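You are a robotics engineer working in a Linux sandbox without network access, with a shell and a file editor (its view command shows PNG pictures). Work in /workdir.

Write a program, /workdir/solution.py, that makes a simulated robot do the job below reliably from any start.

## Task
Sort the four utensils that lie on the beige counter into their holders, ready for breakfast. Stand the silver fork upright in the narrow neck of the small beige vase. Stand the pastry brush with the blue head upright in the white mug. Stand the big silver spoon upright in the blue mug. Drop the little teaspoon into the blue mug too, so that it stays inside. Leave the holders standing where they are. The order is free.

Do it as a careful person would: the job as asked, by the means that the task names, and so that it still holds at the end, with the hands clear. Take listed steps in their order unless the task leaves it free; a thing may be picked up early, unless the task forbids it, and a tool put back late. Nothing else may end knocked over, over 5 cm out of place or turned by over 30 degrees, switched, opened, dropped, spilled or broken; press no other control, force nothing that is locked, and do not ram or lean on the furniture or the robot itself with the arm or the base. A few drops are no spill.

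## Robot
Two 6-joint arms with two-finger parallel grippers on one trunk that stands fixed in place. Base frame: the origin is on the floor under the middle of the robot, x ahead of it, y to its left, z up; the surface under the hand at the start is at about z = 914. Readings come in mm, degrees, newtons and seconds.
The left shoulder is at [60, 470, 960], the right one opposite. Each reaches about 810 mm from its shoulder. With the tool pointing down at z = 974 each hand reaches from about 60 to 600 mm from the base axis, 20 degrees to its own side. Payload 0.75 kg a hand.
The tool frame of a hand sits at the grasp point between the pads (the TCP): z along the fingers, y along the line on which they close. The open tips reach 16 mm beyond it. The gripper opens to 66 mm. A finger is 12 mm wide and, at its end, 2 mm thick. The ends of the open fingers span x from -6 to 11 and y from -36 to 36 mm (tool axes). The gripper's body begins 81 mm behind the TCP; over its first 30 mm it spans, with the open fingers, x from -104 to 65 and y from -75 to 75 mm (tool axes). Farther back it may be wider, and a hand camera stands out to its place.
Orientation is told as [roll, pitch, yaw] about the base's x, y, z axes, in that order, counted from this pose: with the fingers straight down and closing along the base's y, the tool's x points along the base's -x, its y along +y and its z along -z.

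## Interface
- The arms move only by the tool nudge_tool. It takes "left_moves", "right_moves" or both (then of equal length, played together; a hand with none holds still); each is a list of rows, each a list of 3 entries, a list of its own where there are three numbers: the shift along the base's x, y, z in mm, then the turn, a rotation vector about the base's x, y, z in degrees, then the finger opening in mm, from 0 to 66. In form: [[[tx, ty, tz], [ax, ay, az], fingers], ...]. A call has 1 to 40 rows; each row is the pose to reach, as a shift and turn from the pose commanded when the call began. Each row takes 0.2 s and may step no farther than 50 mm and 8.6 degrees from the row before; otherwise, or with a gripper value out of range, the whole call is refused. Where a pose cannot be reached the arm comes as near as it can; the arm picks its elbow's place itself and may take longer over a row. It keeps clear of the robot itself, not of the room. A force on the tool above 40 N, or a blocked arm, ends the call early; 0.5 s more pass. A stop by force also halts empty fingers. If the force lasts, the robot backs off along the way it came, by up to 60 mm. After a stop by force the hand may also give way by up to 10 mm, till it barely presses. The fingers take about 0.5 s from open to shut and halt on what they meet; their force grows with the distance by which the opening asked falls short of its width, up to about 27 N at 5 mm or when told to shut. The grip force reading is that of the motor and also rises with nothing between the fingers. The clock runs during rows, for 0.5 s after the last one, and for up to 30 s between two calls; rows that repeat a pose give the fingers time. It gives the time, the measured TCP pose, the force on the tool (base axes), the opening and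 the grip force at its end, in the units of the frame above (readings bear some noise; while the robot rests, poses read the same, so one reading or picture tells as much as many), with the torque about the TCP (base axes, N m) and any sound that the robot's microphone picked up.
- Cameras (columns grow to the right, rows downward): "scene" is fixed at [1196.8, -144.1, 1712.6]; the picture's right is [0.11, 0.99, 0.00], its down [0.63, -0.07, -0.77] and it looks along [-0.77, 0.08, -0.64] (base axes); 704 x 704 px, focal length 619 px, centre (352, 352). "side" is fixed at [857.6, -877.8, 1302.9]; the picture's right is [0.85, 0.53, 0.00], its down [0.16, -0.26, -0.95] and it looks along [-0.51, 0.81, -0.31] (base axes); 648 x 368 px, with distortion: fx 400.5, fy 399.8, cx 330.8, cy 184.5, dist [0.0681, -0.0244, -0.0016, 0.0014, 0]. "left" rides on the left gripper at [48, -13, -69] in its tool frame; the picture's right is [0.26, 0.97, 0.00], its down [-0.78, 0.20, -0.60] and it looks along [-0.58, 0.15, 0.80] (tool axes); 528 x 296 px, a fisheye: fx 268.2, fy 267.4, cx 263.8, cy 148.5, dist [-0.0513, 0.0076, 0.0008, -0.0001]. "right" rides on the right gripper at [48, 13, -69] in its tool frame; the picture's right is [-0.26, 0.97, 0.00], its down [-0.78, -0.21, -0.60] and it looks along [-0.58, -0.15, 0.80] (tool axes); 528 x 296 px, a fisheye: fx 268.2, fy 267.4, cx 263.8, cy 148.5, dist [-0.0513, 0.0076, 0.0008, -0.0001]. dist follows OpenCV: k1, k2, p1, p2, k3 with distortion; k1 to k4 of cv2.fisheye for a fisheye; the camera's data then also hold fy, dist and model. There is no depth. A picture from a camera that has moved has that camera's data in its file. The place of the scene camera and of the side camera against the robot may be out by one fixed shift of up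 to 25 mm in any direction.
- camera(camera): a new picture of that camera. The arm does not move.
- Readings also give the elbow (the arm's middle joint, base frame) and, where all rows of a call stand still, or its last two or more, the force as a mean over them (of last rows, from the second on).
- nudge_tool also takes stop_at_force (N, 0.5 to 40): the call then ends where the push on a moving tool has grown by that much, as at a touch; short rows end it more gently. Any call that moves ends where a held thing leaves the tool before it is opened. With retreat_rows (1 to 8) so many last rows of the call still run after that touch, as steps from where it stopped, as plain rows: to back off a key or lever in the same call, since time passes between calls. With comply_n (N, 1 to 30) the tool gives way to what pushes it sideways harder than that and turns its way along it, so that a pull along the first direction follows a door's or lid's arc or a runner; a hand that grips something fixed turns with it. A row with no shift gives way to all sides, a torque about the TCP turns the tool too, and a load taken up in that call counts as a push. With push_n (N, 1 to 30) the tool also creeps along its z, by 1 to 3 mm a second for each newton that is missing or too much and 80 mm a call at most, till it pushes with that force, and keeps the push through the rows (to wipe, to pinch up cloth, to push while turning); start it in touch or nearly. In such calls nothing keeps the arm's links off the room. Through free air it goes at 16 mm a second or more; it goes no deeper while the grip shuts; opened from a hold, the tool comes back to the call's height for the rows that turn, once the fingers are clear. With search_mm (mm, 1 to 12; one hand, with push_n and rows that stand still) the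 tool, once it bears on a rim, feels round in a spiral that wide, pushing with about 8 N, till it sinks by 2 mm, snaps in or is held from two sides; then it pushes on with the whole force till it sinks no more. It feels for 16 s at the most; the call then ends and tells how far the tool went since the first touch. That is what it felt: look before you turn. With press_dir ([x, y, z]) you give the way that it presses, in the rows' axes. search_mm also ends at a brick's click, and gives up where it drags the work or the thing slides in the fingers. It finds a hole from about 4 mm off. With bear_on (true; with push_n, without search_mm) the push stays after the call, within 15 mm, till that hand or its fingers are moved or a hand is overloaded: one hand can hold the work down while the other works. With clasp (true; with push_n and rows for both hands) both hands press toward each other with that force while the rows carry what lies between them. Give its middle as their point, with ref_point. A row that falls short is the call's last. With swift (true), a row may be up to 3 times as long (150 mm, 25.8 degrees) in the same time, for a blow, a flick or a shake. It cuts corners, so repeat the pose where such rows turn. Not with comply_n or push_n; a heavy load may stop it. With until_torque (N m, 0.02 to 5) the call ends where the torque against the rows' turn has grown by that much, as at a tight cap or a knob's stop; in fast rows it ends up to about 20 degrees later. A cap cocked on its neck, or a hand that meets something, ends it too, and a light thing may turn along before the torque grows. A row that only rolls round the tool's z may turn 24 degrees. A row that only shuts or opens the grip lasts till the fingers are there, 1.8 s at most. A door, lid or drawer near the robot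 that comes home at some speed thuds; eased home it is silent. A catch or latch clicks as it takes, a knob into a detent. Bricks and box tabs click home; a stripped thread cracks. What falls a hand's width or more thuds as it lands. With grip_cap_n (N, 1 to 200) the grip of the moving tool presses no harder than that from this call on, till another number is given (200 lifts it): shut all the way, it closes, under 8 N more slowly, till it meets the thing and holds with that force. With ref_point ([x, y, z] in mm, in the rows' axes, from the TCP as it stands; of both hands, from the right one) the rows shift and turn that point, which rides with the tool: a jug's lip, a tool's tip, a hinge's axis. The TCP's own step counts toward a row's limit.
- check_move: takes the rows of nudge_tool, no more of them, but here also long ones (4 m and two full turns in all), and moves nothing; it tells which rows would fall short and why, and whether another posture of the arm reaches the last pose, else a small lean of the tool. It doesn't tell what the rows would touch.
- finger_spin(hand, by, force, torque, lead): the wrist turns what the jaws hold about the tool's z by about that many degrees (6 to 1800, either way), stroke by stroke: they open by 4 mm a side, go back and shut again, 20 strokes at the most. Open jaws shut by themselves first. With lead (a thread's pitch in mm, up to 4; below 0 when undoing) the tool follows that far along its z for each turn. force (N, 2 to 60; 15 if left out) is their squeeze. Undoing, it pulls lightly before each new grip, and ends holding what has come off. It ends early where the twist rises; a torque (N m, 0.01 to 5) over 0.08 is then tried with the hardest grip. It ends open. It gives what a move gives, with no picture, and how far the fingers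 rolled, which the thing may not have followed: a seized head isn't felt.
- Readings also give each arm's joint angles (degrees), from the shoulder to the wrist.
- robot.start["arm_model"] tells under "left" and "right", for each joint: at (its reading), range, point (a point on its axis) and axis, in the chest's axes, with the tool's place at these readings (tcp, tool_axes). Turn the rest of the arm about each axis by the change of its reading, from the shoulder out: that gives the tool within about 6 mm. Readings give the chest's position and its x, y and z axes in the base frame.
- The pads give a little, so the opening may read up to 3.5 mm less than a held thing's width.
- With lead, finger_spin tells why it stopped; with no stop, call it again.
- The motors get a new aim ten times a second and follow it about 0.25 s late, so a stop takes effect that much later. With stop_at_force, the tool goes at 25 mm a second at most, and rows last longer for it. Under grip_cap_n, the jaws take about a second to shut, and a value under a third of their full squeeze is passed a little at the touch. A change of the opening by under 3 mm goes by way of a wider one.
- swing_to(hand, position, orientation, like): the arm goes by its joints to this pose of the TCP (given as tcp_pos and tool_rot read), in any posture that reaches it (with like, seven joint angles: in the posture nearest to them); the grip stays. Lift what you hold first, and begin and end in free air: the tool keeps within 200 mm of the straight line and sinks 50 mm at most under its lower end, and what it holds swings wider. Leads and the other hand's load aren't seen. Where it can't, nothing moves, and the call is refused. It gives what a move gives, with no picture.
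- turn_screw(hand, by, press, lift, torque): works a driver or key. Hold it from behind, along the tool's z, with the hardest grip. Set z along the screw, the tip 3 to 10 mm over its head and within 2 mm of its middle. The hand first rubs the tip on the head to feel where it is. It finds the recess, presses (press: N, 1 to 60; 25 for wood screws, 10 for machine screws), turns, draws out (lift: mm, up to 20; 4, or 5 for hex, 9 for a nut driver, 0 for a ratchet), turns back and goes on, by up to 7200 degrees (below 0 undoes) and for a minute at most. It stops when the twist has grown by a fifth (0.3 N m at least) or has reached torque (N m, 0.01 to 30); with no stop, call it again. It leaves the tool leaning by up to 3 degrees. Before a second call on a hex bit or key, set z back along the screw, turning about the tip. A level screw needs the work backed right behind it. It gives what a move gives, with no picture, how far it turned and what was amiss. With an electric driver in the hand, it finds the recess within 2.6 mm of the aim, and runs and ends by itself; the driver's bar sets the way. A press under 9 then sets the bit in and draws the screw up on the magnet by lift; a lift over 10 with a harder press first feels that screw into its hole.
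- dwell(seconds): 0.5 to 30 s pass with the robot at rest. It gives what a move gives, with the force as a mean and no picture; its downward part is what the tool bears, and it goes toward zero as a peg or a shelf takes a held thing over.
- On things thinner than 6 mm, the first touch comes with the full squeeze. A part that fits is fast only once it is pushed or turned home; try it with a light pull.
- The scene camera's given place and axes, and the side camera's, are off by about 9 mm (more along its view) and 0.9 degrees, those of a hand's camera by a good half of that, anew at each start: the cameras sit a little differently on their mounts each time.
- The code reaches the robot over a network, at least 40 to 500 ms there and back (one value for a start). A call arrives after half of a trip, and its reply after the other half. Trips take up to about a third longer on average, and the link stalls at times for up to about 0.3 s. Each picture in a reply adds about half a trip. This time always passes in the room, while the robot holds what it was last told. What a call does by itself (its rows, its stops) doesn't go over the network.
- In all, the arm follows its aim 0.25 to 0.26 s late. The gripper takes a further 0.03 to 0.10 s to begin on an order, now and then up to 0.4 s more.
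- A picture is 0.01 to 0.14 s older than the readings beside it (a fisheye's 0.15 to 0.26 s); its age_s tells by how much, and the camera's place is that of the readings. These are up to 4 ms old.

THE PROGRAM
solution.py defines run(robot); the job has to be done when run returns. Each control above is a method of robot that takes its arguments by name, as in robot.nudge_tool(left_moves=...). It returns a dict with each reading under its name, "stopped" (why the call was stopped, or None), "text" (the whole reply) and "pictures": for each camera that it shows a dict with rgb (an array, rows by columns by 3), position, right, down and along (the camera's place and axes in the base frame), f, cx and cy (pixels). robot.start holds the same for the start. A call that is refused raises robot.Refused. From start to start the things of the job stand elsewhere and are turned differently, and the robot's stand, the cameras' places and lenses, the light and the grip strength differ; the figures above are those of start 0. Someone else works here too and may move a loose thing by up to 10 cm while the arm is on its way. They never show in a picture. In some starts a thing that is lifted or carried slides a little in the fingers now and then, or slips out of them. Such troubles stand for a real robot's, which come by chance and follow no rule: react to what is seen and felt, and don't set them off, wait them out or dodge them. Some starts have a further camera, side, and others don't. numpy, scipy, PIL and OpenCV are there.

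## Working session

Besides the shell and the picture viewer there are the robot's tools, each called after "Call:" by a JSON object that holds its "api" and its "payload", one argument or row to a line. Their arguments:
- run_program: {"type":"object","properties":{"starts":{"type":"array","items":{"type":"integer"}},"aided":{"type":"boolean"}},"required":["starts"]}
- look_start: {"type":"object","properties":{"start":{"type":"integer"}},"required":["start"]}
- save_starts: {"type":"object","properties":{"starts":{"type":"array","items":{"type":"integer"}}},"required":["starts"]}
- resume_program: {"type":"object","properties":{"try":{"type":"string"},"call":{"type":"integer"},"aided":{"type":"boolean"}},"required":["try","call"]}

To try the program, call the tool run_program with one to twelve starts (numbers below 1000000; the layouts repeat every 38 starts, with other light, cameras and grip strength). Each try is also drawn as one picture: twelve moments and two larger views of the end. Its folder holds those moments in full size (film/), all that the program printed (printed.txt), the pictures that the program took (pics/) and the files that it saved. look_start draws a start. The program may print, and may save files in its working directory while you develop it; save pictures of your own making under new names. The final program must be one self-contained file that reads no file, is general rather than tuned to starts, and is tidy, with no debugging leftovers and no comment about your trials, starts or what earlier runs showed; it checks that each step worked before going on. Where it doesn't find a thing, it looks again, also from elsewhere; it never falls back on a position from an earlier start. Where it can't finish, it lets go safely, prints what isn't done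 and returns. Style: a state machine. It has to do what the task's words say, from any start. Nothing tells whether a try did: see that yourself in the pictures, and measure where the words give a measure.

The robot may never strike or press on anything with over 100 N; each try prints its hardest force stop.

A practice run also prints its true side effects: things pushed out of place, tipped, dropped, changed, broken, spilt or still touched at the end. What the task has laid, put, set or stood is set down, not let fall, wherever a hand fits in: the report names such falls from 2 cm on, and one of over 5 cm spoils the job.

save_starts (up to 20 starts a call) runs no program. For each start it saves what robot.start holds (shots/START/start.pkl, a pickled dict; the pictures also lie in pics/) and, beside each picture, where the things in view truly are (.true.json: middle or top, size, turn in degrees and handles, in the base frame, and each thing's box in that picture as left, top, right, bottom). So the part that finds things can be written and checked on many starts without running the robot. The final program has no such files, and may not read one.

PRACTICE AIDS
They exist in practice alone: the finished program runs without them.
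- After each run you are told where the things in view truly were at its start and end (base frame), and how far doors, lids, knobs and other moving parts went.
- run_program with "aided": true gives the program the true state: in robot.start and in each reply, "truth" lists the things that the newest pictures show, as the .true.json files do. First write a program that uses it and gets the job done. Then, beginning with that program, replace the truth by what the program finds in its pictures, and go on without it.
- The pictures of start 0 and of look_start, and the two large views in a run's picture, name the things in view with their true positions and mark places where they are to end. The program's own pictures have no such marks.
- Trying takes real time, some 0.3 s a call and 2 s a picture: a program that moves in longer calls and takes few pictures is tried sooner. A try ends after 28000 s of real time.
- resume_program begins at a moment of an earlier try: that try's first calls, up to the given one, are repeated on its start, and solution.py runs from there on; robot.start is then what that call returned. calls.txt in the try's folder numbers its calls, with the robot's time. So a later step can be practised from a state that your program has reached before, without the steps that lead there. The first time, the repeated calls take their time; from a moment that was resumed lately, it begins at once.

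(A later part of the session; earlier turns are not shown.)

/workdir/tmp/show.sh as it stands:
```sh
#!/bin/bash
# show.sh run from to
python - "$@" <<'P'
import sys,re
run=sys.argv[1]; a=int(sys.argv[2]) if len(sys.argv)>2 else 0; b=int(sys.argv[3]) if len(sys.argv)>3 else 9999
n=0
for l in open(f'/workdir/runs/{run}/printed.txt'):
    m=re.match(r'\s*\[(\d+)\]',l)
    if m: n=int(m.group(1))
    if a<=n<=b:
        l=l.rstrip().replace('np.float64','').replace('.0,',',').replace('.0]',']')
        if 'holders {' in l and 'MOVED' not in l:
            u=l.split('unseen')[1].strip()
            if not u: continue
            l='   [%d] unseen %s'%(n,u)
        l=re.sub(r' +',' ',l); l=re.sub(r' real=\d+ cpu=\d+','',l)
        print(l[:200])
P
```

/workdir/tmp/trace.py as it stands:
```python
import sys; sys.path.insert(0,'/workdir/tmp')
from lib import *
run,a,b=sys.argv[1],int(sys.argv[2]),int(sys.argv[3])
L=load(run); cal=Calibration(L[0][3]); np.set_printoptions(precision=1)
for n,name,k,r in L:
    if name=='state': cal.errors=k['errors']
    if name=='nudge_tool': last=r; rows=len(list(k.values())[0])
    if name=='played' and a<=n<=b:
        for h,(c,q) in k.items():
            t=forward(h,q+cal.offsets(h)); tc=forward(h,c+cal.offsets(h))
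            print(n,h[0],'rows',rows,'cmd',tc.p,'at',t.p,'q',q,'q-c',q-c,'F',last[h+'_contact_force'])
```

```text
truly, at the end (base frame, mm): spoon middle [538.0, 164.0, 1000.0], turned 88.0 degrees; mug middle [515.0, 147.0, 961.0], turned 172.0 degrees; fork middle [687.0, 120.0, 1008.0], turned -52.0 degrees; small vase middle [674.0, 134.0, 959.0], turned -59.0 degrees; pastry brush middle [553.0, 6.0, 1022.0], turned -100.0 degrees; mug middle [541.0, 40.0, 961.0], turned 180.0 degrees; teaspoon middle [504.0, 139.0, 989.0], turned 0.0 degrees
truly, parts that move: dial turns from 0 (shut) to 355 (open) degrees: 0 at the start, 0 to 0 on the way, 0 at the end; cutlery drawer slides from 0 (shut) to 380 (open) mm: 0 at the start, 0 to 0 on the way, 0 at the end; utensil drawer slides from 0 (shut) to 380 (open) mm: 0 at the start, 0 to 0 on the way, 0 at the end
136.0], 'white': [563.0, 31.0], 'vase': [681.0, 123.0]} unseen  
   [253] standing teaspoon [180.  13.   0.] q=0.54 seen=1.1 lean 12 az -174 | vs truth dc [ 7.3 -6.2 -0.7] z [ 920.  1057.3]/[920.0, 1059.0] tilt 105 yaw 0.0 (74,-174)
[253] t=637 real=1676 cpu=133 CHOOSE teaspoon left [180.  13.   0.   0.]
[253] t=637 real=1676 cpu=133 REVIEW None left None
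   [254] glide l vias 1 to [  0. -19.  91.   0. 108.   0.] err [-0.5  1.  -2.3]
   [255] glide r vias 0 to [  0. -19.  91.   0. 108.   0.] err [ 0.9  1.1 -0.3]
   [258] holders {'timer': [867.0, 187.0], 'blue ': [540.0, 135.0], 'white': [565.0, 30.0], 'vase': [681.0, 124.0]} unseen  
   [258] standing fork [310.   7.   0.] q=0.10 seen=0.4 lean 9 az -55 | vs truth dc [ 2.5 -8.7  7.2] z [ 918.4 1112. ]/[912.0, 1104.0] tilt 109 yaw -52.0 (86,-45)
   [258] standing brush [260.   9.   0.] q=0.48 seen=0.5 lean 13 az -102 | vs truth dc [ 4.6 -8.4 -1.6] z [ 920. 1121.]/[920.0, 1124.0] tilt 103 yaw -100.0 (78,-102)
   [258] standing spoon [90. 12.  0.] q=0.47 seen=0.6 lean 16 az 79 | vs truth dc [ 7.6  0.3 12.4] z [ 920.1 1105.3]/[912.0, 1088.0] tilt 119 yaw 88.0 (82,83)
   [258] standing teaspoon [180.  13.   0.] q=0.32 seen=0.5 lean 14 az -178 | vs truth dc [ 9.3 -5.1 -1.2] z [ 919.9 1056.2]/[920.0, 1059.0] tilt 105 yaw 0.0 (73,-175)
[258] t=657 real=1711 cpu=138 CHOOSE None left None
[258] t=657 real=1711 cpu=138 SEARCH None left None
   [261] glide l vias 0 to [-76.  25.  61.  70.  82. 109.] err [-1.6  0.3  1.3]
   [263] glide l vias 0 to [-44.   4.  69.  48.  99. 124.] err [1.7 0.6 0.6]
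   [265] glide l vias 0 to [  0. -19.  91.   0. 108.   0.] err [-1.2  0.8 -0.4]
   [267] glide r vias 0 to [  57.   12.   66.  -40.   54. -150.] err [ 0.9  0.4 -0.8]
   [271] glide r vias 0 to [  9.  12.  46.  12.  92. 147.] err [-3.   0.7  3.8]
   [273] glide r vias 0 to [  0. -19.  91.   0. 108.   0.] err [-0.3  0.7 -1.2]
   calib ties 26 [ -2.4 -23.2 -14.7   0.2   0.7  -0.2  -1.4   0.5  -0.9   1.4  -2.2  -0.9  11.2  -1.4 -10.5  -0.6   0.3  -0.    0.1  -0.   -0.   -3.1   1.   -4.5  -3.4  -0.4   0.4   0.3  -0.1  -0.1]
   [273] holders {'timer': [867.0, 188.0], 'blue ': [540.0, 136.0], 'white': [562.0, 31.0], 'vase': [681.0, 123.0]} unseen  
   [273] standing fork [310.   7.   0.] q=0.32 seen=1.4 lean 25 az -49 | vs truth dc [ 3.1 -7.6 -0.4] z [ 918.3 1097.1]/[912.0, 1104.0] tilt 109 yaw -52.0 (71,-52)
[273] t=725 real=1812 cpu=151 CHOOSE None left None
[273] t=725 real=1812 cpu=151 REPORT None left None
END real=1812 cpu=151

start 10: the program ran to its end; ended at 480 s after 187 calls; force stops 0; side effects: none; picture: runs/006_start10/film.png
truly, at the start (base frame, mm): spoon middle [450.0, 104.0, 923.0], turned 0.0 degrees; mug middle [537.0, -55.0, 961.0], turned -144.0 degrees; fork middle [566.0, -305.0, 925.0], turned 76.0 degrees; small vase middle [670.0, -155.0, 959.0], turned 165.0 degrees; pastry brush middle [371.0, -228.0, 920.0], turned -166.0 degrees; mug middle [313.0, -120.0, 961.0], turned -170.0 degrees; teaspoon middle [395.0, 207.0, 921.0], turned 26.0 degrees
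truly, at the end (base frame, mm): spoon middle [553.0, -73.0, 994.0], turned -91.0 degrees; mug middle [537.0, -55.0, 961.0], turned -144.0 degrees; fork middle [676.0, -145.0, 1017.0], turned 43.0 degrees; small vase middle [670.0, -154.0, 959.0], turned 165.0 degrees; pastry brush middle [330.0, -84.0, 1024.0], turned 79.0 degrees; mug middle [313.0, -120.0, 961.0], turned -170.0 degrees; teaspoon middle [525.0, -36.0, 989.0], turned -15.0 degrees; towel drawer middle [486.0, -493.0, 751.0], slid to 0.0 (shut 0.0, open 380.0); cutlery drawer middle [486.0, 522.0, 751.0], slid to 0.0 (shut 0.0, open 380.0)
truly, parts that move: dial turns from 0 (shut) to 355 (open) degrees: 0 at the start, 0 to 0 on the way, 0 at the end; utensil drawer slides from 0 (shut) to 380 (open) mm: 0 at the start, 0 to 0 on the way, 0 at the end; towel drawer slides from 0 (shut) to 380 (open) mm: 0 at the start, 0 to 0 on the way, 0 at the end; cutlery drawer slides from 0 (shut) to 380 (open) mm: 0 at the start, 0 to 0 on the way, 0 at the end
 -0.4] 0.5 F [9.5, -17.2, -2.3] w 6.7
   [168] reach l [ 517.3  -33.1 1088.8] err [ 0.7  0.9 -1.3] 0.4 F [-1.5, 1.7, 4.3] w 6.7
   [169] reach l [ 516.3  -32.7 1050.8] err [ 0.3 -0.4  2.6] 0.2 F [1.9, -2.1, 6.5] w 6.7
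   [171] holders {'timer': [731.0, 32.0], 'blue ': [554.0, -48.0], 'white': [333.0, -117.0], 'vase': [670.0, -156.0]} unseen  
   [171] held q=0.49 seen=1.5 foot moved [-2.8 -1.5 -1. ] tcp-in-utensil [105.3  -0.1  16.3] w=6.7 | vs truth dc [ 2.3 -2.6  2.8] z [ 953.5 1090.8]/[949.0, 1089.0] tilt 104 yaw -19.0 (75,157)
   [174] reach l [ 511.6  -32.5 1027.8] err [ 0.4  0.9 -1.5] 0.3 F [3.4, -4.9, 4.1] w 6.7
   [175] reach l [ 511.6  -32.5 1024. ] err [0.3 0.9 1.4] 0.3 F [1.7, -3.4, 3.8] w 6.7
[175] t=441 real=1266 cpu=101 RELEASE teaspoon left [160.  13.   0.   0.]
   [178] grip l 46 -> 45.5 F [2.5, -2.7, -1.3] z 1025.8
   [179] reach l [ 464.2  -16.1 1033. ] err [-0.8 -1.  -0.1] 0.1 F [11.5, -16.6, -6.1] w 45.5
[179] t=452 real=1287 cpu=101 VERIFY teaspoon left [160.  13.   0.   0.]
   [182] holders {'timer': [731.0, 32.0], 'blue ': [553.0, -48.0], 'white': [333.0, -117.0], 'vase': [670.0, -156.0]} unseen  
   [182] standing teaspoon [160.  13.   0.] q=0.61 seen=1.7 lean 15 az 163 | vs truth dc [ 3.2 -4.4 -1.6] z [ 919.9 1055.5]/[920.0, 1058.0] tilt 106 yaw -15.0 (71,164)
[182] t=452 real=1306 cpu=103 CHOOSE teaspoon left [160.  13.   0.   0.]
[182] t=452 real=1306 cpu=103 REVIEW None left None
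   [183] glide l vias 0 to [  0. -19.  91.   0. 108.   0.] err [ 0.3  0.6 -0.3]
   [184] glide r vias 0 to [  0. -19.  91.   0. 108.   0.] err [ 0.8 -0.1  0.7]
   [187] holders {'timer': [731.0, 32.0], 'blue ': [553.0, -48.0], 'white': [331.0, -117.0], 'vase': [670.0, -156.0]} unseen  
   [187] standing fork [ 60.   1. 180.] q=0.48 seen=0.7 lean 2 az 54 | vs truth dc [ 1.  -0.9 -0.6] z [ 918.5 1114.4]/[918.0, 1115.0] tilt 83 yaw 43.0 (82,55)
   [187] standing brush [ 90.   9. 180.] q=0.60 seen=0.7 lean 10 az 88 | vs truth dc [ 1.6 -1.1 -2.5] z [ 920.  1123.1]/[920.0, 1127.0] tilt 81 yaw 79.0 (80,88)
   [187] standing spoon [270.   9. 180.] q=0.44 seen=0.6 lean 13 az -131 | vs truth dc [-17.    0.4  19.2] z [ 920.3 1106.6]/[918.0, 1069.0] tilt 46 yaw -91.0 (82,-96)
   [187] standing teaspoon [160.  13.   0.] q=0.57 seen=0.7 lean 13 az 163 | vs truth dc [ 2.3 -3.7 -1. ] z [ 920.  1056.6]/[920.0, 1058.0] tilt 106 yaw -15.0 (73,163)
[187] t=475 real=1348 cpu=107 CHOOSE None left None
[187] t=475 real=1348 cpu=107 REPORT None left None
END real=1348 cpu=107

start 11: the program ran to its end; ended at 899 s after 321 calls; force stops 0; side effects: none; picture: runs/006_start11/film.png
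truly, at the start (base frame, mm): spoon middle [500.0, 264.0, 923.0], turned 0.0 degrees; mug middle [469.0, 184.0, 961.0], turned 2.0 degrees; fork middle [527.0, -242.0, 925.0], turned -69.0 degrees; small vase middle [685.0, 151.0, 959.0], turned -172.0 degrees; pastry brush middle [513.0, -84.0, 920.0], turned -3.0 degrees; mug middle [379.0, 21.0, 961.0], turned -73.0 degrees; teaspoon middle [418.0, 389.0, 921.0], turned -28.0 degrees
truly, at the end (base frame, mm): spoon middle [423.0, 192.0, 994.0], turned 154.0 degrees; mug middle [469.0, 184.0, 961.0], turned 2.0 degrees; fork middle [699.0, 139.0, 1008.0], turned -44.0 degrees; small vase middle [684.0, 151.0, 959.0], turned -171.0 degrees; pastry brush middle [516.0, -40.0, 920.0], turned -2.0 degrees; mug middle [379.0, 21.0, 961.0], turned -73.0 degrees; teaspoon middle [461.0, 209.0, 989.0], turned -114.0 degrees
truly, parts that move: dial turns from 0 (shut) to 355 (open) degrees: 0 at the start, 0 to 0 on the way, 0 at the end; utensil drawer slides from 0 (shut) to 380 (open) mm: 0 at the start, 0 to 0 on the way, 0 at the end; cutlery drawer slides from 0 (shut) to 380 (open) mm: 0 at the start, 0 to 0 on the way, 0 at the end
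l=1898 cpu=151 VERIFY teaspoon left [70. 13.  0.  0.]
   [302] holders {'timer': [777.0, 197.0], 'blue ': [447.0, 184.0], 'white': [370.0, 39.0], 'vase': [682.0, 152.0]} unseen  
   [302] standing teaspoon [70. 13.  0.] q=0.57 seen=1.4 lean 14 az 66 | vs truth dc [-3.  -0.3 -1.3] z [ 920.  1056.1]/[920.0, 1058.0] tilt 107 yaw -114.0 (72,65)
[302] t=809 real=1914 cpu=154 CHOOSE teaspoon left [70. 13.  0.  0.]
[302] t=809 real=1914 cpu=154 REVIEW None left None
   [303] glide l vias 1 to [  0. -19.  91.   0. 108.   0.] err [ 1.1 -0.  -0.8]
   [305] glide r vias 0 to [  0. -19.  91.   0. 108.   0.] err [ 0.8  0.1 -0.3]
   [308] holders {'timer': [777.0, 198.0], 'blue ': [450.0, 183.0], 'white': [367.0, 40.0], 'vase': [682.0, 152.0]} unseen  
   [308] standing fork [320.  12.   0.] q=0.58 seen=0.4 lean 25 az -38 | vs truth dc [-5.4  3.8 -0.9] z [ 918.5 1095.8]/[913.0, 1104.0] tilt 109 yaw -44.0 (70,-37)
   [308] standing spoon [70.  5.  0.] q=0.20 seen=0.9 lean 2 az 61 | vs truth dc [41.  14.9 20.8] z [ 920.  1109.4]/[917.0, 1070.0] tilt 47 yaw 154.0 (84,-108)
   [308] standing teaspoon [70. 13.  0.] q=0.54 seen=0.6 lean 13 az 66 | vs truth dc [-0.5 -0.8 -1. ] z [ 920.  1056.7]/[920.0, 1058.0] tilt 107 yaw -114.0 (73,66)
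[308] t=836 real=1959 cpu=159 CHOOSE None left None
[308] t=836 real=1959 cpu=159 SEARCH None left None
   [310] glide l vias 0 to [ -34.   18.   47.  -25.   74. -136.] err [-2.3 -1.1  1.4]
   [312] glide l vias 0 to [  -6.   -1.   72.  -25.   72. -125.] err [ 1.1  0.5 -2.7]
   [314] glide l vias 0 to [  0. -19.  91.   0. 108.   0.] err [ 0.9  0.6 -0.5]
   [316] glide r vias 0 to [  57.   16.   46.  -40.   86. -142.] err [ 0.5 -0.3  0.1]
   [319] glide r vias 0 to [ -9.  14.  49.  42.  93. 108.] err [-0.6  0.7 -1.8]
   [321] glide r vias 0 to [  0. -19.  91.   0. 108.   0.] err [ 1.6 -0.8  1.1]
   calib ties 35 [  5.    0.9 -23.3   0.4   0.    0.3   0.4   0.2  -0.6  -0.7   2.3  -2.8   5.9 -10.4  -5.   -0.2  -0.3   0.    0.7   0.   -0.1  -1.7  -0.   -0.8  -4.1  -3.7   4.1  -0.   -0.4   0. ]
   [321] holders {'timer': [777.0, 198.0], 'blue ': [448.0, 182.0], 'white': [371.0, 37.0], 'vase': [682.0, 152.0]} unseen  
   [321] standing spoon [70.  5.  0.] q=0.48 seen=1.8 lean 35 az 157 | vs truth dc [-0.6  1.6  1.1] z [ 919.8 1068. ]/[917.0, 1070.0] tilt 47 yaw 154.0 (47,156)
[321] t=898 real=2066 cpu=175 CHOOSE None left None
[321] t=898 real=2066 cpu=175 REPORT None left None
Not done: the brush is not seen in the white mug.
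END real=2066 cpu=175
```

```bash
cd /workdir; ls runs/006_start7; tail -n 5 runs/006_start7/calls.txt; tail -c 600 runs/006_start7/printed.txt; for i in 0 1 2 3 4 5 6 7 8 9 10 11; do echo "== $i $(grep VARIANT runs/006_start$i/printed.txt)"; grep -E "^\[" runs/006_start$i/printed.txt | awk '{printf "%s%s:%s ", $1, substr($5,1,4), substr($6,1,2)}' | sed 's/\[[0-9]*\]\(CHOO\|ROUT\|CARR\|WATC\|VERI\):.. //g'; echo; grep Interr runs/006_start$i/printed.txt; done
```

```text
calls.txt
film
film.png
pics
printed.txt
solution.py
186 416.2 s nudge_tool
187 418.6 s nudge_tool
188 418.7 s camera
189 418.9 s camera
190 419.1 s camera
[190.   8.   0.   0.]
   [186] grip l 46 -> 46.4 F [-0.6, -1.0, -2.7] z 1037.3
   [187] reach l [ 266.2  111.5 1042.2] err [ 1.6 -0.7  0.7] 0.2 F [1.8, 6.0, 4.3] w 46.4
[187] t=419 real=1008 cpu=98 VERIFY spoon left [190.   8.   0.   0.]
   [190] holders {'timer': [765.0, 141.0], 'blue ': [351.0, 132.0], 'white': [352.0, -32.0], 'vase': [670.0, 117.0]} unseen  
   [190] standing spoon [190.   8.   0.] q=0.62 seen=1.9 lean 8 az -169 | vs truth dc [ 1.4 -4.9 -1.6] z [ 920.  1108.9]/[921.0, 1110.0] tilt 90 yaw -102.0 (90,-169)
[190] t=419 real=1019 cpu=101 CHOOSE spoon left [190.   8.   0.   0.]
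== 0 VARIANT 0 [(3, 180, 0)] [(5, 180, 0)]
[0]SURV:No [22]APPR:fo [25]GRAS:fo [37]AIM:fo [41]LOWE:fo [53]RELE:fo [60]APPR:br [64]GRAS:br [75]RECO:br [79]SEAR:No [93]APPR:br [96]GRAS:br [106]RECO:br [110]SEAR:No [122]APPR:br [125]GRAS:br [135]APPR:br [138]GRAS:br [148]APPR:br [151]GRAS:br [161]APPR:br [164]APPR:br [168]GRAS:br [178]APPR:br [181]APPR:br [184]GRAS:br [194]GIVE:br [194]APPR:sp [198]GRAS:sp [202]APPR:sp [205]APPR:sp [208]GRAS:sp [219]AIM:sp [223]LOWE:sp [233]RELE:sp [240]APPR:te [244]GRAS:te [255]AIM:te [258]LOWE:te [270]RELE:te [277]REVI:No [282]SEAR:No [296]REPO:No 
Interrupted in grasp: stopped in row 9 (right hand): the held thing left the tool; the commanded pose is now the measured one
Interrupted in carry: stopped in row 13 (right hand): the held thing left the tool; the commanded pose is now the measured one
== 1 VARIANT 1 [(7, 0, 0)] [(8, 0, 0)]
[0]SURV:No [22]APPR:fo [25]GRAS:fo [34]HAND:fo [51]AIM:fo [54]LOWE:fo [65]RELE:fo [72]APPR:br [76]GRAS:br [89]AIM:br [93]LOWE:br [104]RELE:br [111]APPR:sp [115]GRAS:sp [126]AIM:sp [129]LOWE:sp [139]RELE:sp [146]APPR:te [151]GRAS:te [163]AIM:te [166]LOWE:te [178]RELE:te [185]REVI:No [190]SEAR:No [204]SEAR:No [217]APPR:fo [220]SEAR:No [232]REVI:No [235]REPO:No 
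== 2 VARIANT 2 [(1, 180, 0)] [(2, 180, 0)]
[0]SURV:No [22]APPR:fo [25]GRAS:fo [29]APPR:fo [32]APPR:fo [36]GRAS:fo [45]HAND:fo [65]AIM:fo [68]LOWE:fo [72]AIM:fo [79]AIM:fo [79]RECO:fo [83]SEAR:No [99]APPR:fo [102]GRAS:fo [112]APPR:fo [115]GRAS:fo [128]APPR:fo [131]APPR:fo [134]APPR:br [138]GRAS:br [149]AIM:br [154]AIM:br [158]LOWE:br [169]RELE:br [176]APPR:sp [180]GRAS:sp [193]AIM:sp [196]LOWE:sp [205]AIM:sp [208]LOWE:sp [216]AIM:sp [219]LOWE:sp [228]AIM:sp [231]LOWE:sp [240]AIM:sp [243]LOWE:sp [256]RELE:sp [263]APPR:te [269]GRAS:te [282]AIM:te [289]AIM:te [292]LOWE:te [305]RELE:te [312]REVI:No [318]REPO:No 
== 3 VARIANT 3 [(12, 0, 0)] [(12, 0, 0)]
[0]SURV:No [22]APPR:fo [26]GRAS:fo [37]AIM:fo [40]LOWE:fo [55]RELE:fo [62]APPR:br [66]GRAS:br [77]AIM:br [82]LOWE:br [96]RELE:br [103]APPR:sp [107]GRAS:sp [118]AIM:sp [121]LOWE:sp [132]RELE:sp [139]SEAR:No [152]APPR:te [155]GRAS:te [166]AIM:te [169]LOWE:te [180]RELE:te [187]REVI:No [192]SEAR:No [203]SEAR:No [215]REPO:No 
== 4 VARIANT 4 [(3, 180, 0)] [(9, 180, 0)]
[0]SURV:No [22]APPR:fo [25]GRAS:fo [34]HAND:fo [53]AIM:fo [57]LOWE:fo [74]RELE:fo [81]APPR:br [85]GRAS:br [92]RECO:br [97]APPR:br [100]APPR:br [103]GRAS:br [114]APPR:br [117]APPR:br [120]GRAS:br [131]APPR:br [134]GRAS:br [145]APPR:br [148]GRAS:br [159]APPR:br [162]GRAS:br [173]APPR:br [176]GRAS:br [186]GIVE:br [186]APPR:sp [190]GRAS:sp [201]AIM:sp [207]AIM:sp [210]LOWE:sp [223]RELE:sp [230]APPR:te [235]GRAS:te [246]AIM:te [249]LOWE:te [259]RELE:te [266]REVI:No [271]REPO:No 
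Interrupted in grasp: stopped in row 4 (right hand): the held thing left the tool; the commanded pose is now the measured one
== 5 VARIANT 5 [(7, 0, 0)] [(5, 0, 0)]
[0]SURV:No [22]APPR:fo [25]GRAS:fo [36]AIM:fo [39]LOWE:fo [49]RELE:fo [56]APPR:br [60]GRAS:br [71]AIM:br [74]LOWE:br [84]RELE:br [91]APPR:sp [95]GRAS:sp [106]AIM:sp [109]LOWE:sp [121]RELE:sp [128]APPR:te [132]GRAS:te [143]AIM:te [146]LOWE:te [158]RELE:te [165]REVI:No [171]SEAR:No [182]REPO:No 
== 6 VARIANT 6 [(1, 180, 0)] [(5, 180, 0)]
[0]SURV:No [22]APPR:fo [25]GRAS:fo [36]AIM:fo [39]LOWE:fo [52]RELE:fo [59]APPR:br [63]GRAS:br [74]AIM:br [77]LOWE:br [89]RELE:br [96]APPR:sp [100]APPR:sp [103]GRAS:sp [115]AIM:sp [118]LOWE:sp [123]AIM:sp [125]SET_:sp [133]APPR:sp [137]GRAS:sp [148]AIM:sp [151]LOWE:sp [163]RELE:sp [170]APPR:te [175]GRAS:te [187]AIM:te [190]LOWE:te [202]RELE:te [209]REVI:No [215]SEAR:No [227]REPO:No 
== 7 VARIANT 7 [(12, 0, 0)] [(8, 0, 0)]
[0]SURV:No [22]APPR:fo [25]GRAS:fo [34]HAND:fo [48]RECO:fo [52]SEAR:No [64]APPR:br [67]GRAS:br [78]AIM:br [81]LOWE:br [91]AIM:br [94]LOWE:br [104]RELE:br [111]APPR:fo [115]GRAS:fo [129]AIM:fo [134]LOWE:fo [146]RELE:fo [153]APPR:sp [157]GRAS:sp [170]AIM:sp [173]LOWE:sp [183]RELE:sp 
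== 8 VARIANT 8 [(3, 180, 0)] [(2, 180, 0)]
[0]SURV:No [22]APPR:fo [25]GRAS:fo [37]AIM:fo [41]LOWE:fo [57]RELE:fo [64]APPR:br [68]GRAS:br [79]APPR:br [82]GRAS:br [94]APPR:br [97]GRAS:br [108]AIM:br [111]LOWE:br [123]RELE:br [130]APPR:sp [134]GRAS:sp [145]HAND:sp [165]AIM:sp [170]AIM:sp [175]AIM:sp [179]LOWE:sp [190]RELE:sp [197]APPR:te [202]GRAS:te [215]AIM:te [218]LOWE:te [228]RELE:te [235]REVI:No [241]SEAR:No [254]REPO:No 
== 9 VARIANT 9 [(7, 0, 0)] [(12, 0, 0)]
[0]SURV:No [22]APPR:fo [25]GRAS:fo [35]HAND:fo [51]AIM:fo [56]LOWE:fo [71]RELE:fo [78]SEAR:No [93]APPR:br [97]GRAS:br [108]AIM:br [113]LOWE:br [126]RELE:br [133]APPR:sp [137]GRAS:sp [149]AIM:sp [152]LOWE:sp [162]AIM:sp [164]SET_:sp [172]APPR:sp [175]APPR:sp [178]GRAS:sp [190]AIM:sp [193]LOWE:sp [204]RELE:sp [211]APPR:te [216]GRAS:te [228]AIM:te [231]LOWE:te [246]RELE:te [253]REVI:No [258]SEAR:No [273]REPO:No 
== 10 VARIANT 10 [(1, 180, 0)] [(9, 180, 0)]
[0]SURV:No [22]APPR:fo [25]GRAS:fo [36]AIM:fo [39]LOWE:fo [49]RELE:fo [56]APPR:br [60]GRAS:br [71]AIM:br [74]LOWE:br [84]RELE:br [91]APPR:sp [95]GRAS:sp [104]HAND:sp [122]AIM:sp [126]LOWE:sp [136]RELE:sp [143]APPR:te [147]GRAS:te [158]AIM:te [161]LOWE:te [175]RELE:te [182]REVI:No [187]REPO:No 
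== 11 VARIANT 11 [(12, 0, 0)] [(5, 0, 0)]
[0]SURV:No [22]APPR:fo [25]GRAS:fo [35]HAND:fo [52]AIM:fo [56]LOWE:fo [64]AIM:fo [68]LOWE:fo [73]AIM:fo [78]AIM:fo [82]LOWE:fo [93]RELE:fo [100]SEAR:No [113]SEAR:No [126]APPR:br [129]GRAS:br [139]APPR:br [142]GRAS:br [153]APPR:br [156]APPR:br [159]GRAS:br [169]APPR:br [172]APPR:br [175]GRAS:br [186]APPR:br [189]GRAS:br [200]APPR:br [203]GRAS:br [213]APPR:br [216]GRAS:br [226]GIVE:br [226]APPR:sp [230]GRAS:sp [241]AIM:sp [244]LOWE:sp [255]RELE:sp [262]APPR:te [267]GRAS:te [280]AIM:te [283]LOWE:te [295]RELE:te [302]REVI:No [308]SEAR:No [321]REPO:No 
```

```bash
cd /workdir && tmp/show.sh 006_start11 126 160; echo; tmp/show.sh 006_start0 60 79;  echo; tmp/show.sh 006_start4 81 97
```

```text
 [126] glide r vias 0 to [ 0. -19. 91. 0. 108. 0.] err [ 0.2 -0.9 -0.9]
 calib ties 21 [ 5.1 1.3 -23.3 0.4 0. 0.4 0.5 0.2 -0.6 -0.7 2.3 -2.8 6. -9.9 -4.9 -0.2 -0.3 0. 0.7 -0. 0. -1.7 -0.1 -0.8 -3.9 -4.1 4.4 -0. -0.4 0. ]
 [126] standing fork [320. 12. 0.] q=0.34 seen=0.7 lean 25 az -35 | vs truth dc [-5.1 5.6 -0.4] z [ 918.5 1096.8]/[913, 1104] tilt 109 yaw -44.0 (71,-35)
[126] t=333 CHOOSE None left None
 plan brush Pick(cost=(1.4968258485433628), hand='right', option=array([118., -10., 10., 0.]))
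[126] t=333 APPROACH brush right [118. -10. 10. 0.]
 [127] glide r vias 1 to [39. 43. 34. 1. 89. 43.] err [-1.6 0.8 -0.2]
 calib ties 22
 [129] unseen {'white mug'}
 [129] lying q=0.77 | vs truth dc [-2.1 0.3 -1.2] z [918. 919.5]/[914, 925] tilt 0 yaw -3.0 (0,-3)
 [129] found brush q=0.77 seen=1.7 at [510.6 -83.5 -2.5] up 1 | vs truth dc [-2.4 0.5 -1.2] z [918. 919.5]/[914, 925] tilt 0 yaw -3.0 (0,-2)
[129] t=348 GRASP brush right [118. -10. 10. 0.]
 [130] reach r [522.8 -87.1 962.7] err [-0.4 0.9 -1.6] 0.5 F [-5.3, -3.8, 1.4] w 46.1
 [132] lying q=0.76 | vs truth dc [-1.5 0.3 -1.2] z [918. 919.5]/[914, 925] tilt 0 yaw -3.0 (0,-3)
 [132] unseen {'white mug'}
 [133] reach r [523.4 -87.2 948.7] err [0.1 1.2 2.2] 0.2 F [20, 16, 2] w 46.1
 [134] reach r [523.4 -87.2 931.7] err [0.3 0.8 4.4] 0.5 F [23.5, 20.6, 6.8] w 46.3
 [136] grip r 0 -> 0.0 F [0.8, 1.4, 1.5] z 941.9
 [138] grip r 46 -> 45.4 F [15.6, 12.8, 3.1] z 941.6
 [139] reach r [ 513.8 -95.1 1014.7] err [ 2.6 -2.8 3.9] 0.8 F [-8.2, -6.4, -10.4] w 45.4
[139] t=368 APPROACH brush right [118. -10. 10. 0.]
 [140] glide r vias 0 to [39. 43. 34. 1. 89. 43.] err [-0.1 0. -2.8]
 calib ties 23
 [142] unseen {'white mug'}
 [142] lying q=0.76 | vs truth dc [-1.2 0.2 -1.2] z [918. 919.5]/[914, 925] tilt 0 yaw 1.0 (0,1)
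 [142] found brush q=0.76 seen=1.7 at [512.7 -75.8 1.2] up 1 | vs truth dc [-1.3 0.2 -1.2] z [918. 919.5]/[914, 925] tilt 0 yaw 1.0 (0,1)
[142] t=369 GRASP brush right [118. -10. 10. 0.]
 [144] reach r [524.9 -78.5 962.7] err [-0.2 1.3 -0.5] 0.3 F [-27.5, -21.4, -8.8] w 45.4
 [146] lying q=0.78 | vs truth dc [-2.8 0.4 -1.2] z [918. 919.5]/[914, 925] tilt 0 yaw 1.0 (0,1)
 [146] unseen {'white mug'}
 [147] reach r [523.4 -78.3 948.7] err [ 1. 0.4 -1.3] 0.3 F [30.5, 24.2, 5.2] w 45.4
 [148] reach r [523.4 -78.3 931.7] err [-0.8 -0.3 4.4] 0.3 F [27.1, 22.4, 7.3] w 45.4
 [150] grip r 0 -> 0.0 F [4.7, 3.4, 1.6] z 941.2
 [152] grip r 46 -> 45.5 F [-15.4, -12.8, -7.8] z 943.3
 [153] reach r [ 513.8 -86.4 1014.7] err [-0.1 -0.2 2.5] 0.1 F [-24.6, -20.3, -10.9] w 45.5
[153] t=391 APPROACH brush right [118. -10. 10. 0.]
 [154] glide r vias 0 to [40. 46. 28. 1. 92. 40.] err [ 0.6 0.3 -3.6]
 calib ties 24
 [156] unseen {'white mug'}
 [156] lying q=0.77 | vs truth dc [-1.3 0.7 -1.2] z [918. 919.5]/[914, 925] tilt 0 yaw 2.0 (0,3)
 [156] found brush q=0.77 seen=1.7 at [513.2 -70.1 2.3] up 1 | vs truth dc [-0.8 0.9 -1.2] z [918. 919.5]/[914, 925] tilt 0 yaw 2.0 (0,2)
[156] t=392 CHOOSE brush right None
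 plan brush Pick(cost=(3.327267080916961), hand='right', option=array([112., -10., 10., 0.]))
[156] t=392 APPROACH brush right [112. -10. 10. 0.]
 [157] glide r vias 0 to [40. 46. 27. 2. 92. 39.] err [ 0.9 -1.6 -1.9]
 calib ties 25
 [159] unseen {'white mug'}
 [159] lying q=0.76 | vs truth dc [-1.3 0.7 -1.2] z [918. 919.5]/[914, 925] tilt 0 yaw 2.0 (0,2)
 [159] found brush q=0.76 seen=1.8 at [513.8 -70.3 2.3] up 1 | vs truth dc [-0.2 0.7 -1.2] z [918. 919.5]/[914, 925] tilt 0 yaw 2.0 (0,2)
[159] t=398 GRASP brush right [112. -10. 10. 0.]
 [160] reach r [518.9 -72.9 962.7] err [-0.1 -1.6 0.4] 0.2 F [6.6, 4.3, 7.3] w 45.5

 [60] standing fork [ 50. 3. 180.] q=0.42 seen=2.3 lean 3 az 71 | vs truth dc [-1.2 8.4 0.4] z [ 918.5 1114.3]/[918, 1115] tilt 81 yaw 74.0 (81,62)
[60] t=158 CHOOSE fork right [ 50. 3. 180. 0.]
 plan brush Pick(cost=(1.9154522793092001), hand='right', option=array([118., 0., -10., 0.]))
[60] t=158 APPROACH brush right [118. 0. -10. 0.]
 [61] glide l vias 0 to [ 0. -19. 91. 0. 108. 0.] err [ 0.7 0. -2.4]
 [62] glide r vias 2 to [ 25. 41. 36. 9. 99. -155.] err [-0.6 -1.6 0.9]
 calib ties 14
 [64] lying q=0.72 | vs truth dc [-1.6 4.4 -1.2] z [918. 919.5]/[914, 925] tilt 0 yaw -179.0 (0,-179)
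 [64] found brush q=0.72 seen=1.5 at [ 570.5 -200.5 -178.8] up 1 | vs truth dc [-0.5 4.5 -1.2] z [918. 919.5]/[914, 925] tilt 0 yaw -179.0 (0,-179)
[64] t=178 GRASP brush right [118. 0. -10. 0.]
 [65] reach r [ 554.5 -203.7 962.1] err [ 1.8 1.6 -0.3] 0.2 F [5.1, 2.8, 7.4] w 45.7
 [67] lying q=0.72 | vs truth dc [-2.5 4.4 -1.2] z [918. 919.5]/[914, 925] tilt 0 yaw -179.0 (0,-179)
 [70] reach r [ 553.6 -203.7 948.1] err [-1.6 -1.7 -3.3] 0.7 F [2, 2.4, 3.6] w 45.7
 [71] reach r [ 553.6 -203.7 931.1] err [ 0.7 -1.1 4.1] 0.3 F [14.8, 6.1, 15.7] w 45.7
 [73] grip r 0 -> 20.8 F [0.5, 0.5, -0.5] z 935.6
 [74] reach r [ 553.6 -203.7 964.1] err [ 0.1 -2.3 -0.3] 0.3 F [-11.6, -5.6, -6.9] w 20.8
 [75] STOPPED stopped in row 9 (right hand): the held thing left the tool; the commanded pose is now the measured one
Interrupted in grasp: stopped in row 9 (right hand): the held thing left the tool; the commanded pose is now the measured one
[75] t=200 RECOVER brush right None
 [77] grip l 46 -> 45.8 F [-3.6, 0.6, -3.2] z 1154.7
 [79] grip r 46 -> 46.0 F [5.5, 2, 2.6] z 1013.1
[79] t=206 CHOOSE brush right None
[79] t=206 SEARCH None right None

 [81] unseen {'blue mug'}
 [81] standing fork [120. 3. 180.] q=0.44 seen=2.0 lean 24 az 126 | vs truth dc [ 3. 7.2 -1.8] z [ 917.7 1099.9]/[916, 1104] tilt 66 yaw 135.0 (62,133)
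[81] t=185 CHOOSE fork left [120. 3. 180. 0.]
 plan brush Pick(cost=(1.8149055841862307), hand='right', option=array([118., -10., 10., 0.]))
[81] t=185 APPROACH brush right [118. -10. 10. 0.]
 [82] glide l vias 1 to [ 0. -19. 91. 0. 108. 0.] err [0.5 1.8 1.3]
 [83] glide r vias 1 to [31. 45. 30. 5. 92. 27.] err [ 0.2 -0.1 0.3]
 calib ties 14
 [85] lying q=0.76 | vs truth dc [ 6.2 8.4 -1.2] z [918. 919.5]/[914, 925] tilt 0 yaw 5.0 (0,6)
 [85] found brush q=0.76 seen=1.7 at [ 556.3 -140.6 5.5] up 1 | vs truth dc [ 6.3 8.4 -1.2] z [918. 919.5]/[914, 925] tilt 0 yaw 5.0 (0,6)
[85] t=200 GRASP brush right [118. -10. 10. 0.]
 [86] reach r [ 568.5 -142.3 962.7] err [-0.4 -0.2 -1.2] 0.1 F [5.4, 3, 7] w 45.9
 [88] lying q=0.76 | vs truth dc [ 4.7 8.3 -1.2] z [918. 919.5]/[914, 925] tilt 0 yaw 5.0 (0,6)
 [89] reach r [ 567. -142.4 948.7] err [-0.2 1. 0. ] 0.3 F [30.3, 18.2, 5.1] w 45.9
 [90] reach r [ 567. -142.4 931.7] err [-1.1 0.7 3.2] 0.5 F [26.6, 17.3, 5.9] w 46.1
 [92] STOPPED stopped in row 4 (right hand): the held thing left the tool; the commanded pose is now the measured one
Interrupted in grasp: stopped in row 4 (right hand): the held thing left the tool; the commanded pose is now the measured one
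[92] t=213 RECOVER brush right None
 [94] grip l 46 -> 45.8 F [-4.5, 1.4, -3.4] z 1159.9
 [96] grip r 46 -> 45.9 F [-10.2, -7, -2.8] z 941.0
 [97] reach r [ 561.1 -146.3 1001. ] err [-1. 0.5 -4.6] 0.6 F [-1.7, 0.1, -8.7] w 45.9
[97] t=221 CHOOSE brush right None
 plan brush Pick(cost=(1.9146831120314072), hand='right', option=array([118., -10., 10., 0.]))
[97] t=221 APPROACH brush right [118. -10. 10. 0.]
```

```bash
cd /workdir && python tmp/trace.py 006_start11 127 153 | cut -c1-200; python tmp/trace.py 006_start0 65 75;  python tmp/trace.py 006_start4 86 92; grep -h "grip . 0 ->" runs/006_start*/printed.txt | awk '{print $6}' | sort -n | tr '\n' ' '
```

```text
127 r rows 25 cmd [ 512.5  -92.6 1024. ] at [ 511.6  -93.8 1014.5] q [38.8 42.2 35.1  2.5 88.5 43.8] q-c [-0.  -0.2  2.2 -0.  -1.   0.1] F [-26.3, -21.3, -11.8]
130 r rows 9 cmd [523.7 -85.6 968.1] at [522.5 -86.2 961.1] q [38.7 44.8 40.6  2.4 80.8 43.1] q-c [ 0.   0.2  0.9  0.  -0.4  0. ] F [-5.3, -3.8, 1.4]
133 r rows 6 cmd [524.7 -86.5 980.1] at [523.5 -86.  950.9] q [38.7 44.9 42.4  2.4 78.9 43.6] q-c [ 0.1  3.  -0.5  0.1  0.7 -0.4] F [20.0, 16.0, 2.0]
134 r rows 6 cmd [525.2 -87.2 960.8] at [523.8 -86.3 936.1] q [38.7 44.2 46.5  2.4 74.9 43.9] q-c [ 0.1  2.8 -1.   0.2  1.  -0.2] F [23.5, 20.6, 6.8]
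135 r rows 3 cmd [527.1 -87.6 955.3] at [524.7 -87.6 936.4] q [38.5 44.  46.7  2.4 74.8 44.1] q-c [ 0.1  1.7  0.1  0.3  0.3 -0.1] F [-3.0, -1.4, -1.5]
136 r rows 4 cmd [527.1 -87.6 955.3] at [525.4 -87.8 941.9] q [38.4 43.5 46.7  2.4 74.8 44.1] q-c [ 0.   1.2  0.1  0.2  0.3 -0.1] F [0.8, 1.4, 1.5]
137 r rows 3 cmd [528.6 -89.2 961.1] at [526.5 -89.3 941.7] q [38.3 43.3 47.1  2.4 74.4 44.3] q-c [ 0.1  1.6  0.3  0.2  0.1 -0.2] F [14.1, 12.2, 4.4]
138 r rows 4 cmd [528.6 -89.2 961.1] at [526.5 -89.6 941.6] q [38.3 43.4 47.1  2.3 74.5 44.3] q-c [ 0.1  1.6  0.3  0.1  0.2 -0.1] F [15.6, 12.8, 3.1]
139 r rows 11 cmd [ 513.1  -97.6 1047.1] at [ 516.4  -97.9 1018.6] q [38.3 42.6 33.5  2.2 89.4 44. ] q-c [-0.2  2.7  0.1  0.1  0.2  0.1] F [-8.2, -6.4, -10.4]
140 r rows 3 cmd [ 511.6  -94.1 1014.9] at [ 513.7  -95.1 1012. ] q [38.7 43.1 33.8  2.2 89.4 43.7] q-c [-0.2  0.6 -0.5 -0.   0.2  0.1] F [4.6, 2.9, 6.8]
143 r rows 9 cmd [523.7 -76.6 963.7] at [523.6 -80.  958.7] q [38.9 47.2 36.4  2.9 83.  40.3] q-c [-0.2  0.1  0.5 -0.1  0.2  0.2] F [0.3, -0.2, 4.9]
144 r rows 3 cmd [525.4 -74.6 972.2] at [524.7 -77.2 962.2] q [39.  47.5 35.2  3.3 83.1 40.1] q-c [-0.1  0.2  1.4 -0.  -0.4 -0.1] F [-27.5, -21.4, -8.8]
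147 r rows 6 cmd [524.  -76.8 979. ] at [524.4 -77.9 947.5] q [39.1 46.8 39.5  2.8 79.7 41. ] q-c [-0.1  2.8  0.3 -0.  -0.  -0.2] F [30.5, 24.2, 5.2]
148 r rows 6 cmd [523.2 -76.1 963.2] at [522.6 -78.5 936.1] q [39.  45.6 43.8  3.2 76.3 40.6] q-c [-0.1  2.2  0.6 -0.1 -0.1  0. ] F [27.1, 22.4, 7.3]
149 r rows 3 cmd [524.  -77.6 957.4] at [522.6 -78.6 936.1] q [39.  45.6 43.8  3.2 76.3 40.6] q-c [ 0.1  1.6  0.7 -0.1 -0.3 -0. ] F [18.2, 14.8, 4.2]
150 r rows 4 cmd [524.  -77.6 957.4] at [522.7 -78.6 941.2] q [39.  45.1 43.9  3.3 76.2 40.5] q-c [ 0.   1.1  0.8 -0.  -0.3 -0.1] F [4.7, 3.4, 1.6]
151 r rows 3 cmd [524.  -77.8 962.5] at [522.4 -79.  942. ] q [39.  45.1 43.7  3.3 76.5 40.5] q-c [ 0.1  1.6  0.5 -0.2  0.1 -0. ] F [-2.0, -0.8, -1.7]
152 r rows 4 cmd [524.  -77.8 962.5] at [522.9 -78.8 943.3] q [39.  45.1 43.5  3.3 76.6 40.5] q-c [ 0.   1.7  0.2 -0.1  0.2 -0. ] F [-15.4, -12.8, -7.8]
153 r rows 11 cmd [ 514.2  -86.8 1025.4] at [ 513.8  -86.5 1017.2] q [39.  46.5 26.3  3.1 93.2 41. ] q-c [ 0.   0.9 -0.3  0.1  0.5 -0.3] F [-24.6, -20.3, -10.9]
65 r rows 9 cmd [ 555.  -200.9  965.7] at [ 556.3 -202.   961.8] q [  25.1   43.3   42.7    8.    89.7 -153. ] q-c [-0.1  0.8 -0.8 -0.   0.5  0.5] F [5.1, 2.8, 7.4]
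68 r rows 6 cmd [ 551.7 -201.9  974.4] at [ 551.6 -201.9  946. ] q [  25.2   42.2   48.     8.5   86.1 -153.9] q-c [-0.   3.1 -0.4  0.1  0.4  0.4] F [31.1, 14.7, 4.5]
69 r rows 3 cmd [ 556.1 -203.5  980.9] at [ 555.6 -202.   952.5] q [  25.2   41.9   47.3    8.    85.8 -153.8] q-c [ 0.1  2.8  0.1  0.2 -0.1  0.3] F [31.1, 14.6, 5.0]
70 r rows 3 cmd [ 550.4 -206.   949.7] at [ 552.  -205.4  944.8] q [  25.    42.2   48.1    8.2   86.4 -154. ] q-c [ 0.   0.6 -0.2 -0.1 -0.3  0.2] F [2.0, 2.4, 3.6]
71 r rows 6 cmd [ 553.4 -203.7  936. ] at [ 554.2 -204.8  935.2] q [  24.9   42.4   49.5    8.2   84.2 -154. ] q-c [-0.1  0.8 -1.3 -0.1  1.2  0.4] F [14.8, 6.1, 15.7]
72 r rows 3 cmd [ 555.7 -206.1  953.4] at [ 554.  -204.9  935.5] q [  24.9   42.3   49.7    8.3   84.2 -154.1] q-c [ 0.1  1.6  0.4  0.2 -0.2 -0.1] F [3.6, 2.9, -1.6]
73 r rows 4 cmd [ 555.7 -206.1  953.4] at [ 554.2 -205.6  935.6] q [  24.8   42.2   49.8    8.3   84.1 -154. ] q-c [ 0.1  1.6  0.5  0.2 -0.3 -0. ] F [0.5, 0.5, -0.5]
74 r rows 7 cmd [ 553.9 -203.9  984.4] at [ 553.6 -206.   963.8] q [  24.9   42.3   44.2    8.1   89.6 -153.3] q-c [-0.2  1.7  0.7 -0.  -0.1 -0.2] F [-11.6, -5.6, -6.9]
86 r rows 9 cmd [ 568.3 -140.7  967.8] at [ 568.1 -142.5  961.6] q [31.7 46.9 36.5  1.4 85.7 24. ] q-c [-0.1  0.   1.1 -0.1 -0.5  0.3] F [5.4, 3.0, 7.0]
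89 r rows 6 cmd [ 566.9 -140.   979.6] at [ 566.8 -141.4  948.7] q [31.9 46.5 39.7  1.4 83.2 23.6] q-c [ 0.   2.9  0.1 -0.5  0.3  0.4] F [30.3, 18.2, 5.1]
90 r rows 6 cmd [ 567.9 -140.5  962.5] at [ 565.9 -141.7  935. ] q [31.9 45.2 44.9  1.6 78.6 23.1] q-c [ 0.2  2.2  0.7 -0.6 -0.1  0.3] F [26.6, 17.3, 5.9]
91 r rows 3 cmd [ 568.2 -141.2  955.6] at [ 566.1 -141.6  935.1] q [31.9 45.  45.3  1.6 78.3 23.1] q-c [ 0.2  1.5  0.8 -0.4 -0.3  0.2] F [3.6, 3.2, -0.7]
0.0 0.0 0.0 0.0 0.0 0.0 0.0 0.0 0.0 0.0 0.0 0.0 0.0 0.0 0.1 0.1 0.1 0.1 0.2 0.2 0.3 0.3 1.2 2.4 2.8 2.9 3.0 3.2 3.3 3.4 3.4 4.0 4.4 4.6 4.9 4.9 5.0 5.7 6.0 6.0 6.1 6.1 6.2 6.2 6.7 6.7 6.8 6.8 6.8 6.9 6.9 6.9 7.0 7.1 7.2 7.4 7.4 7.5 8.0 8.1 8.3 8.3 8.6 8.9 8.9 9.4 9.7 15.2 20.0 20.1 20.2 20.8 20.9 21.1 21.4 21.4 21.6 21.9 21.9 
```

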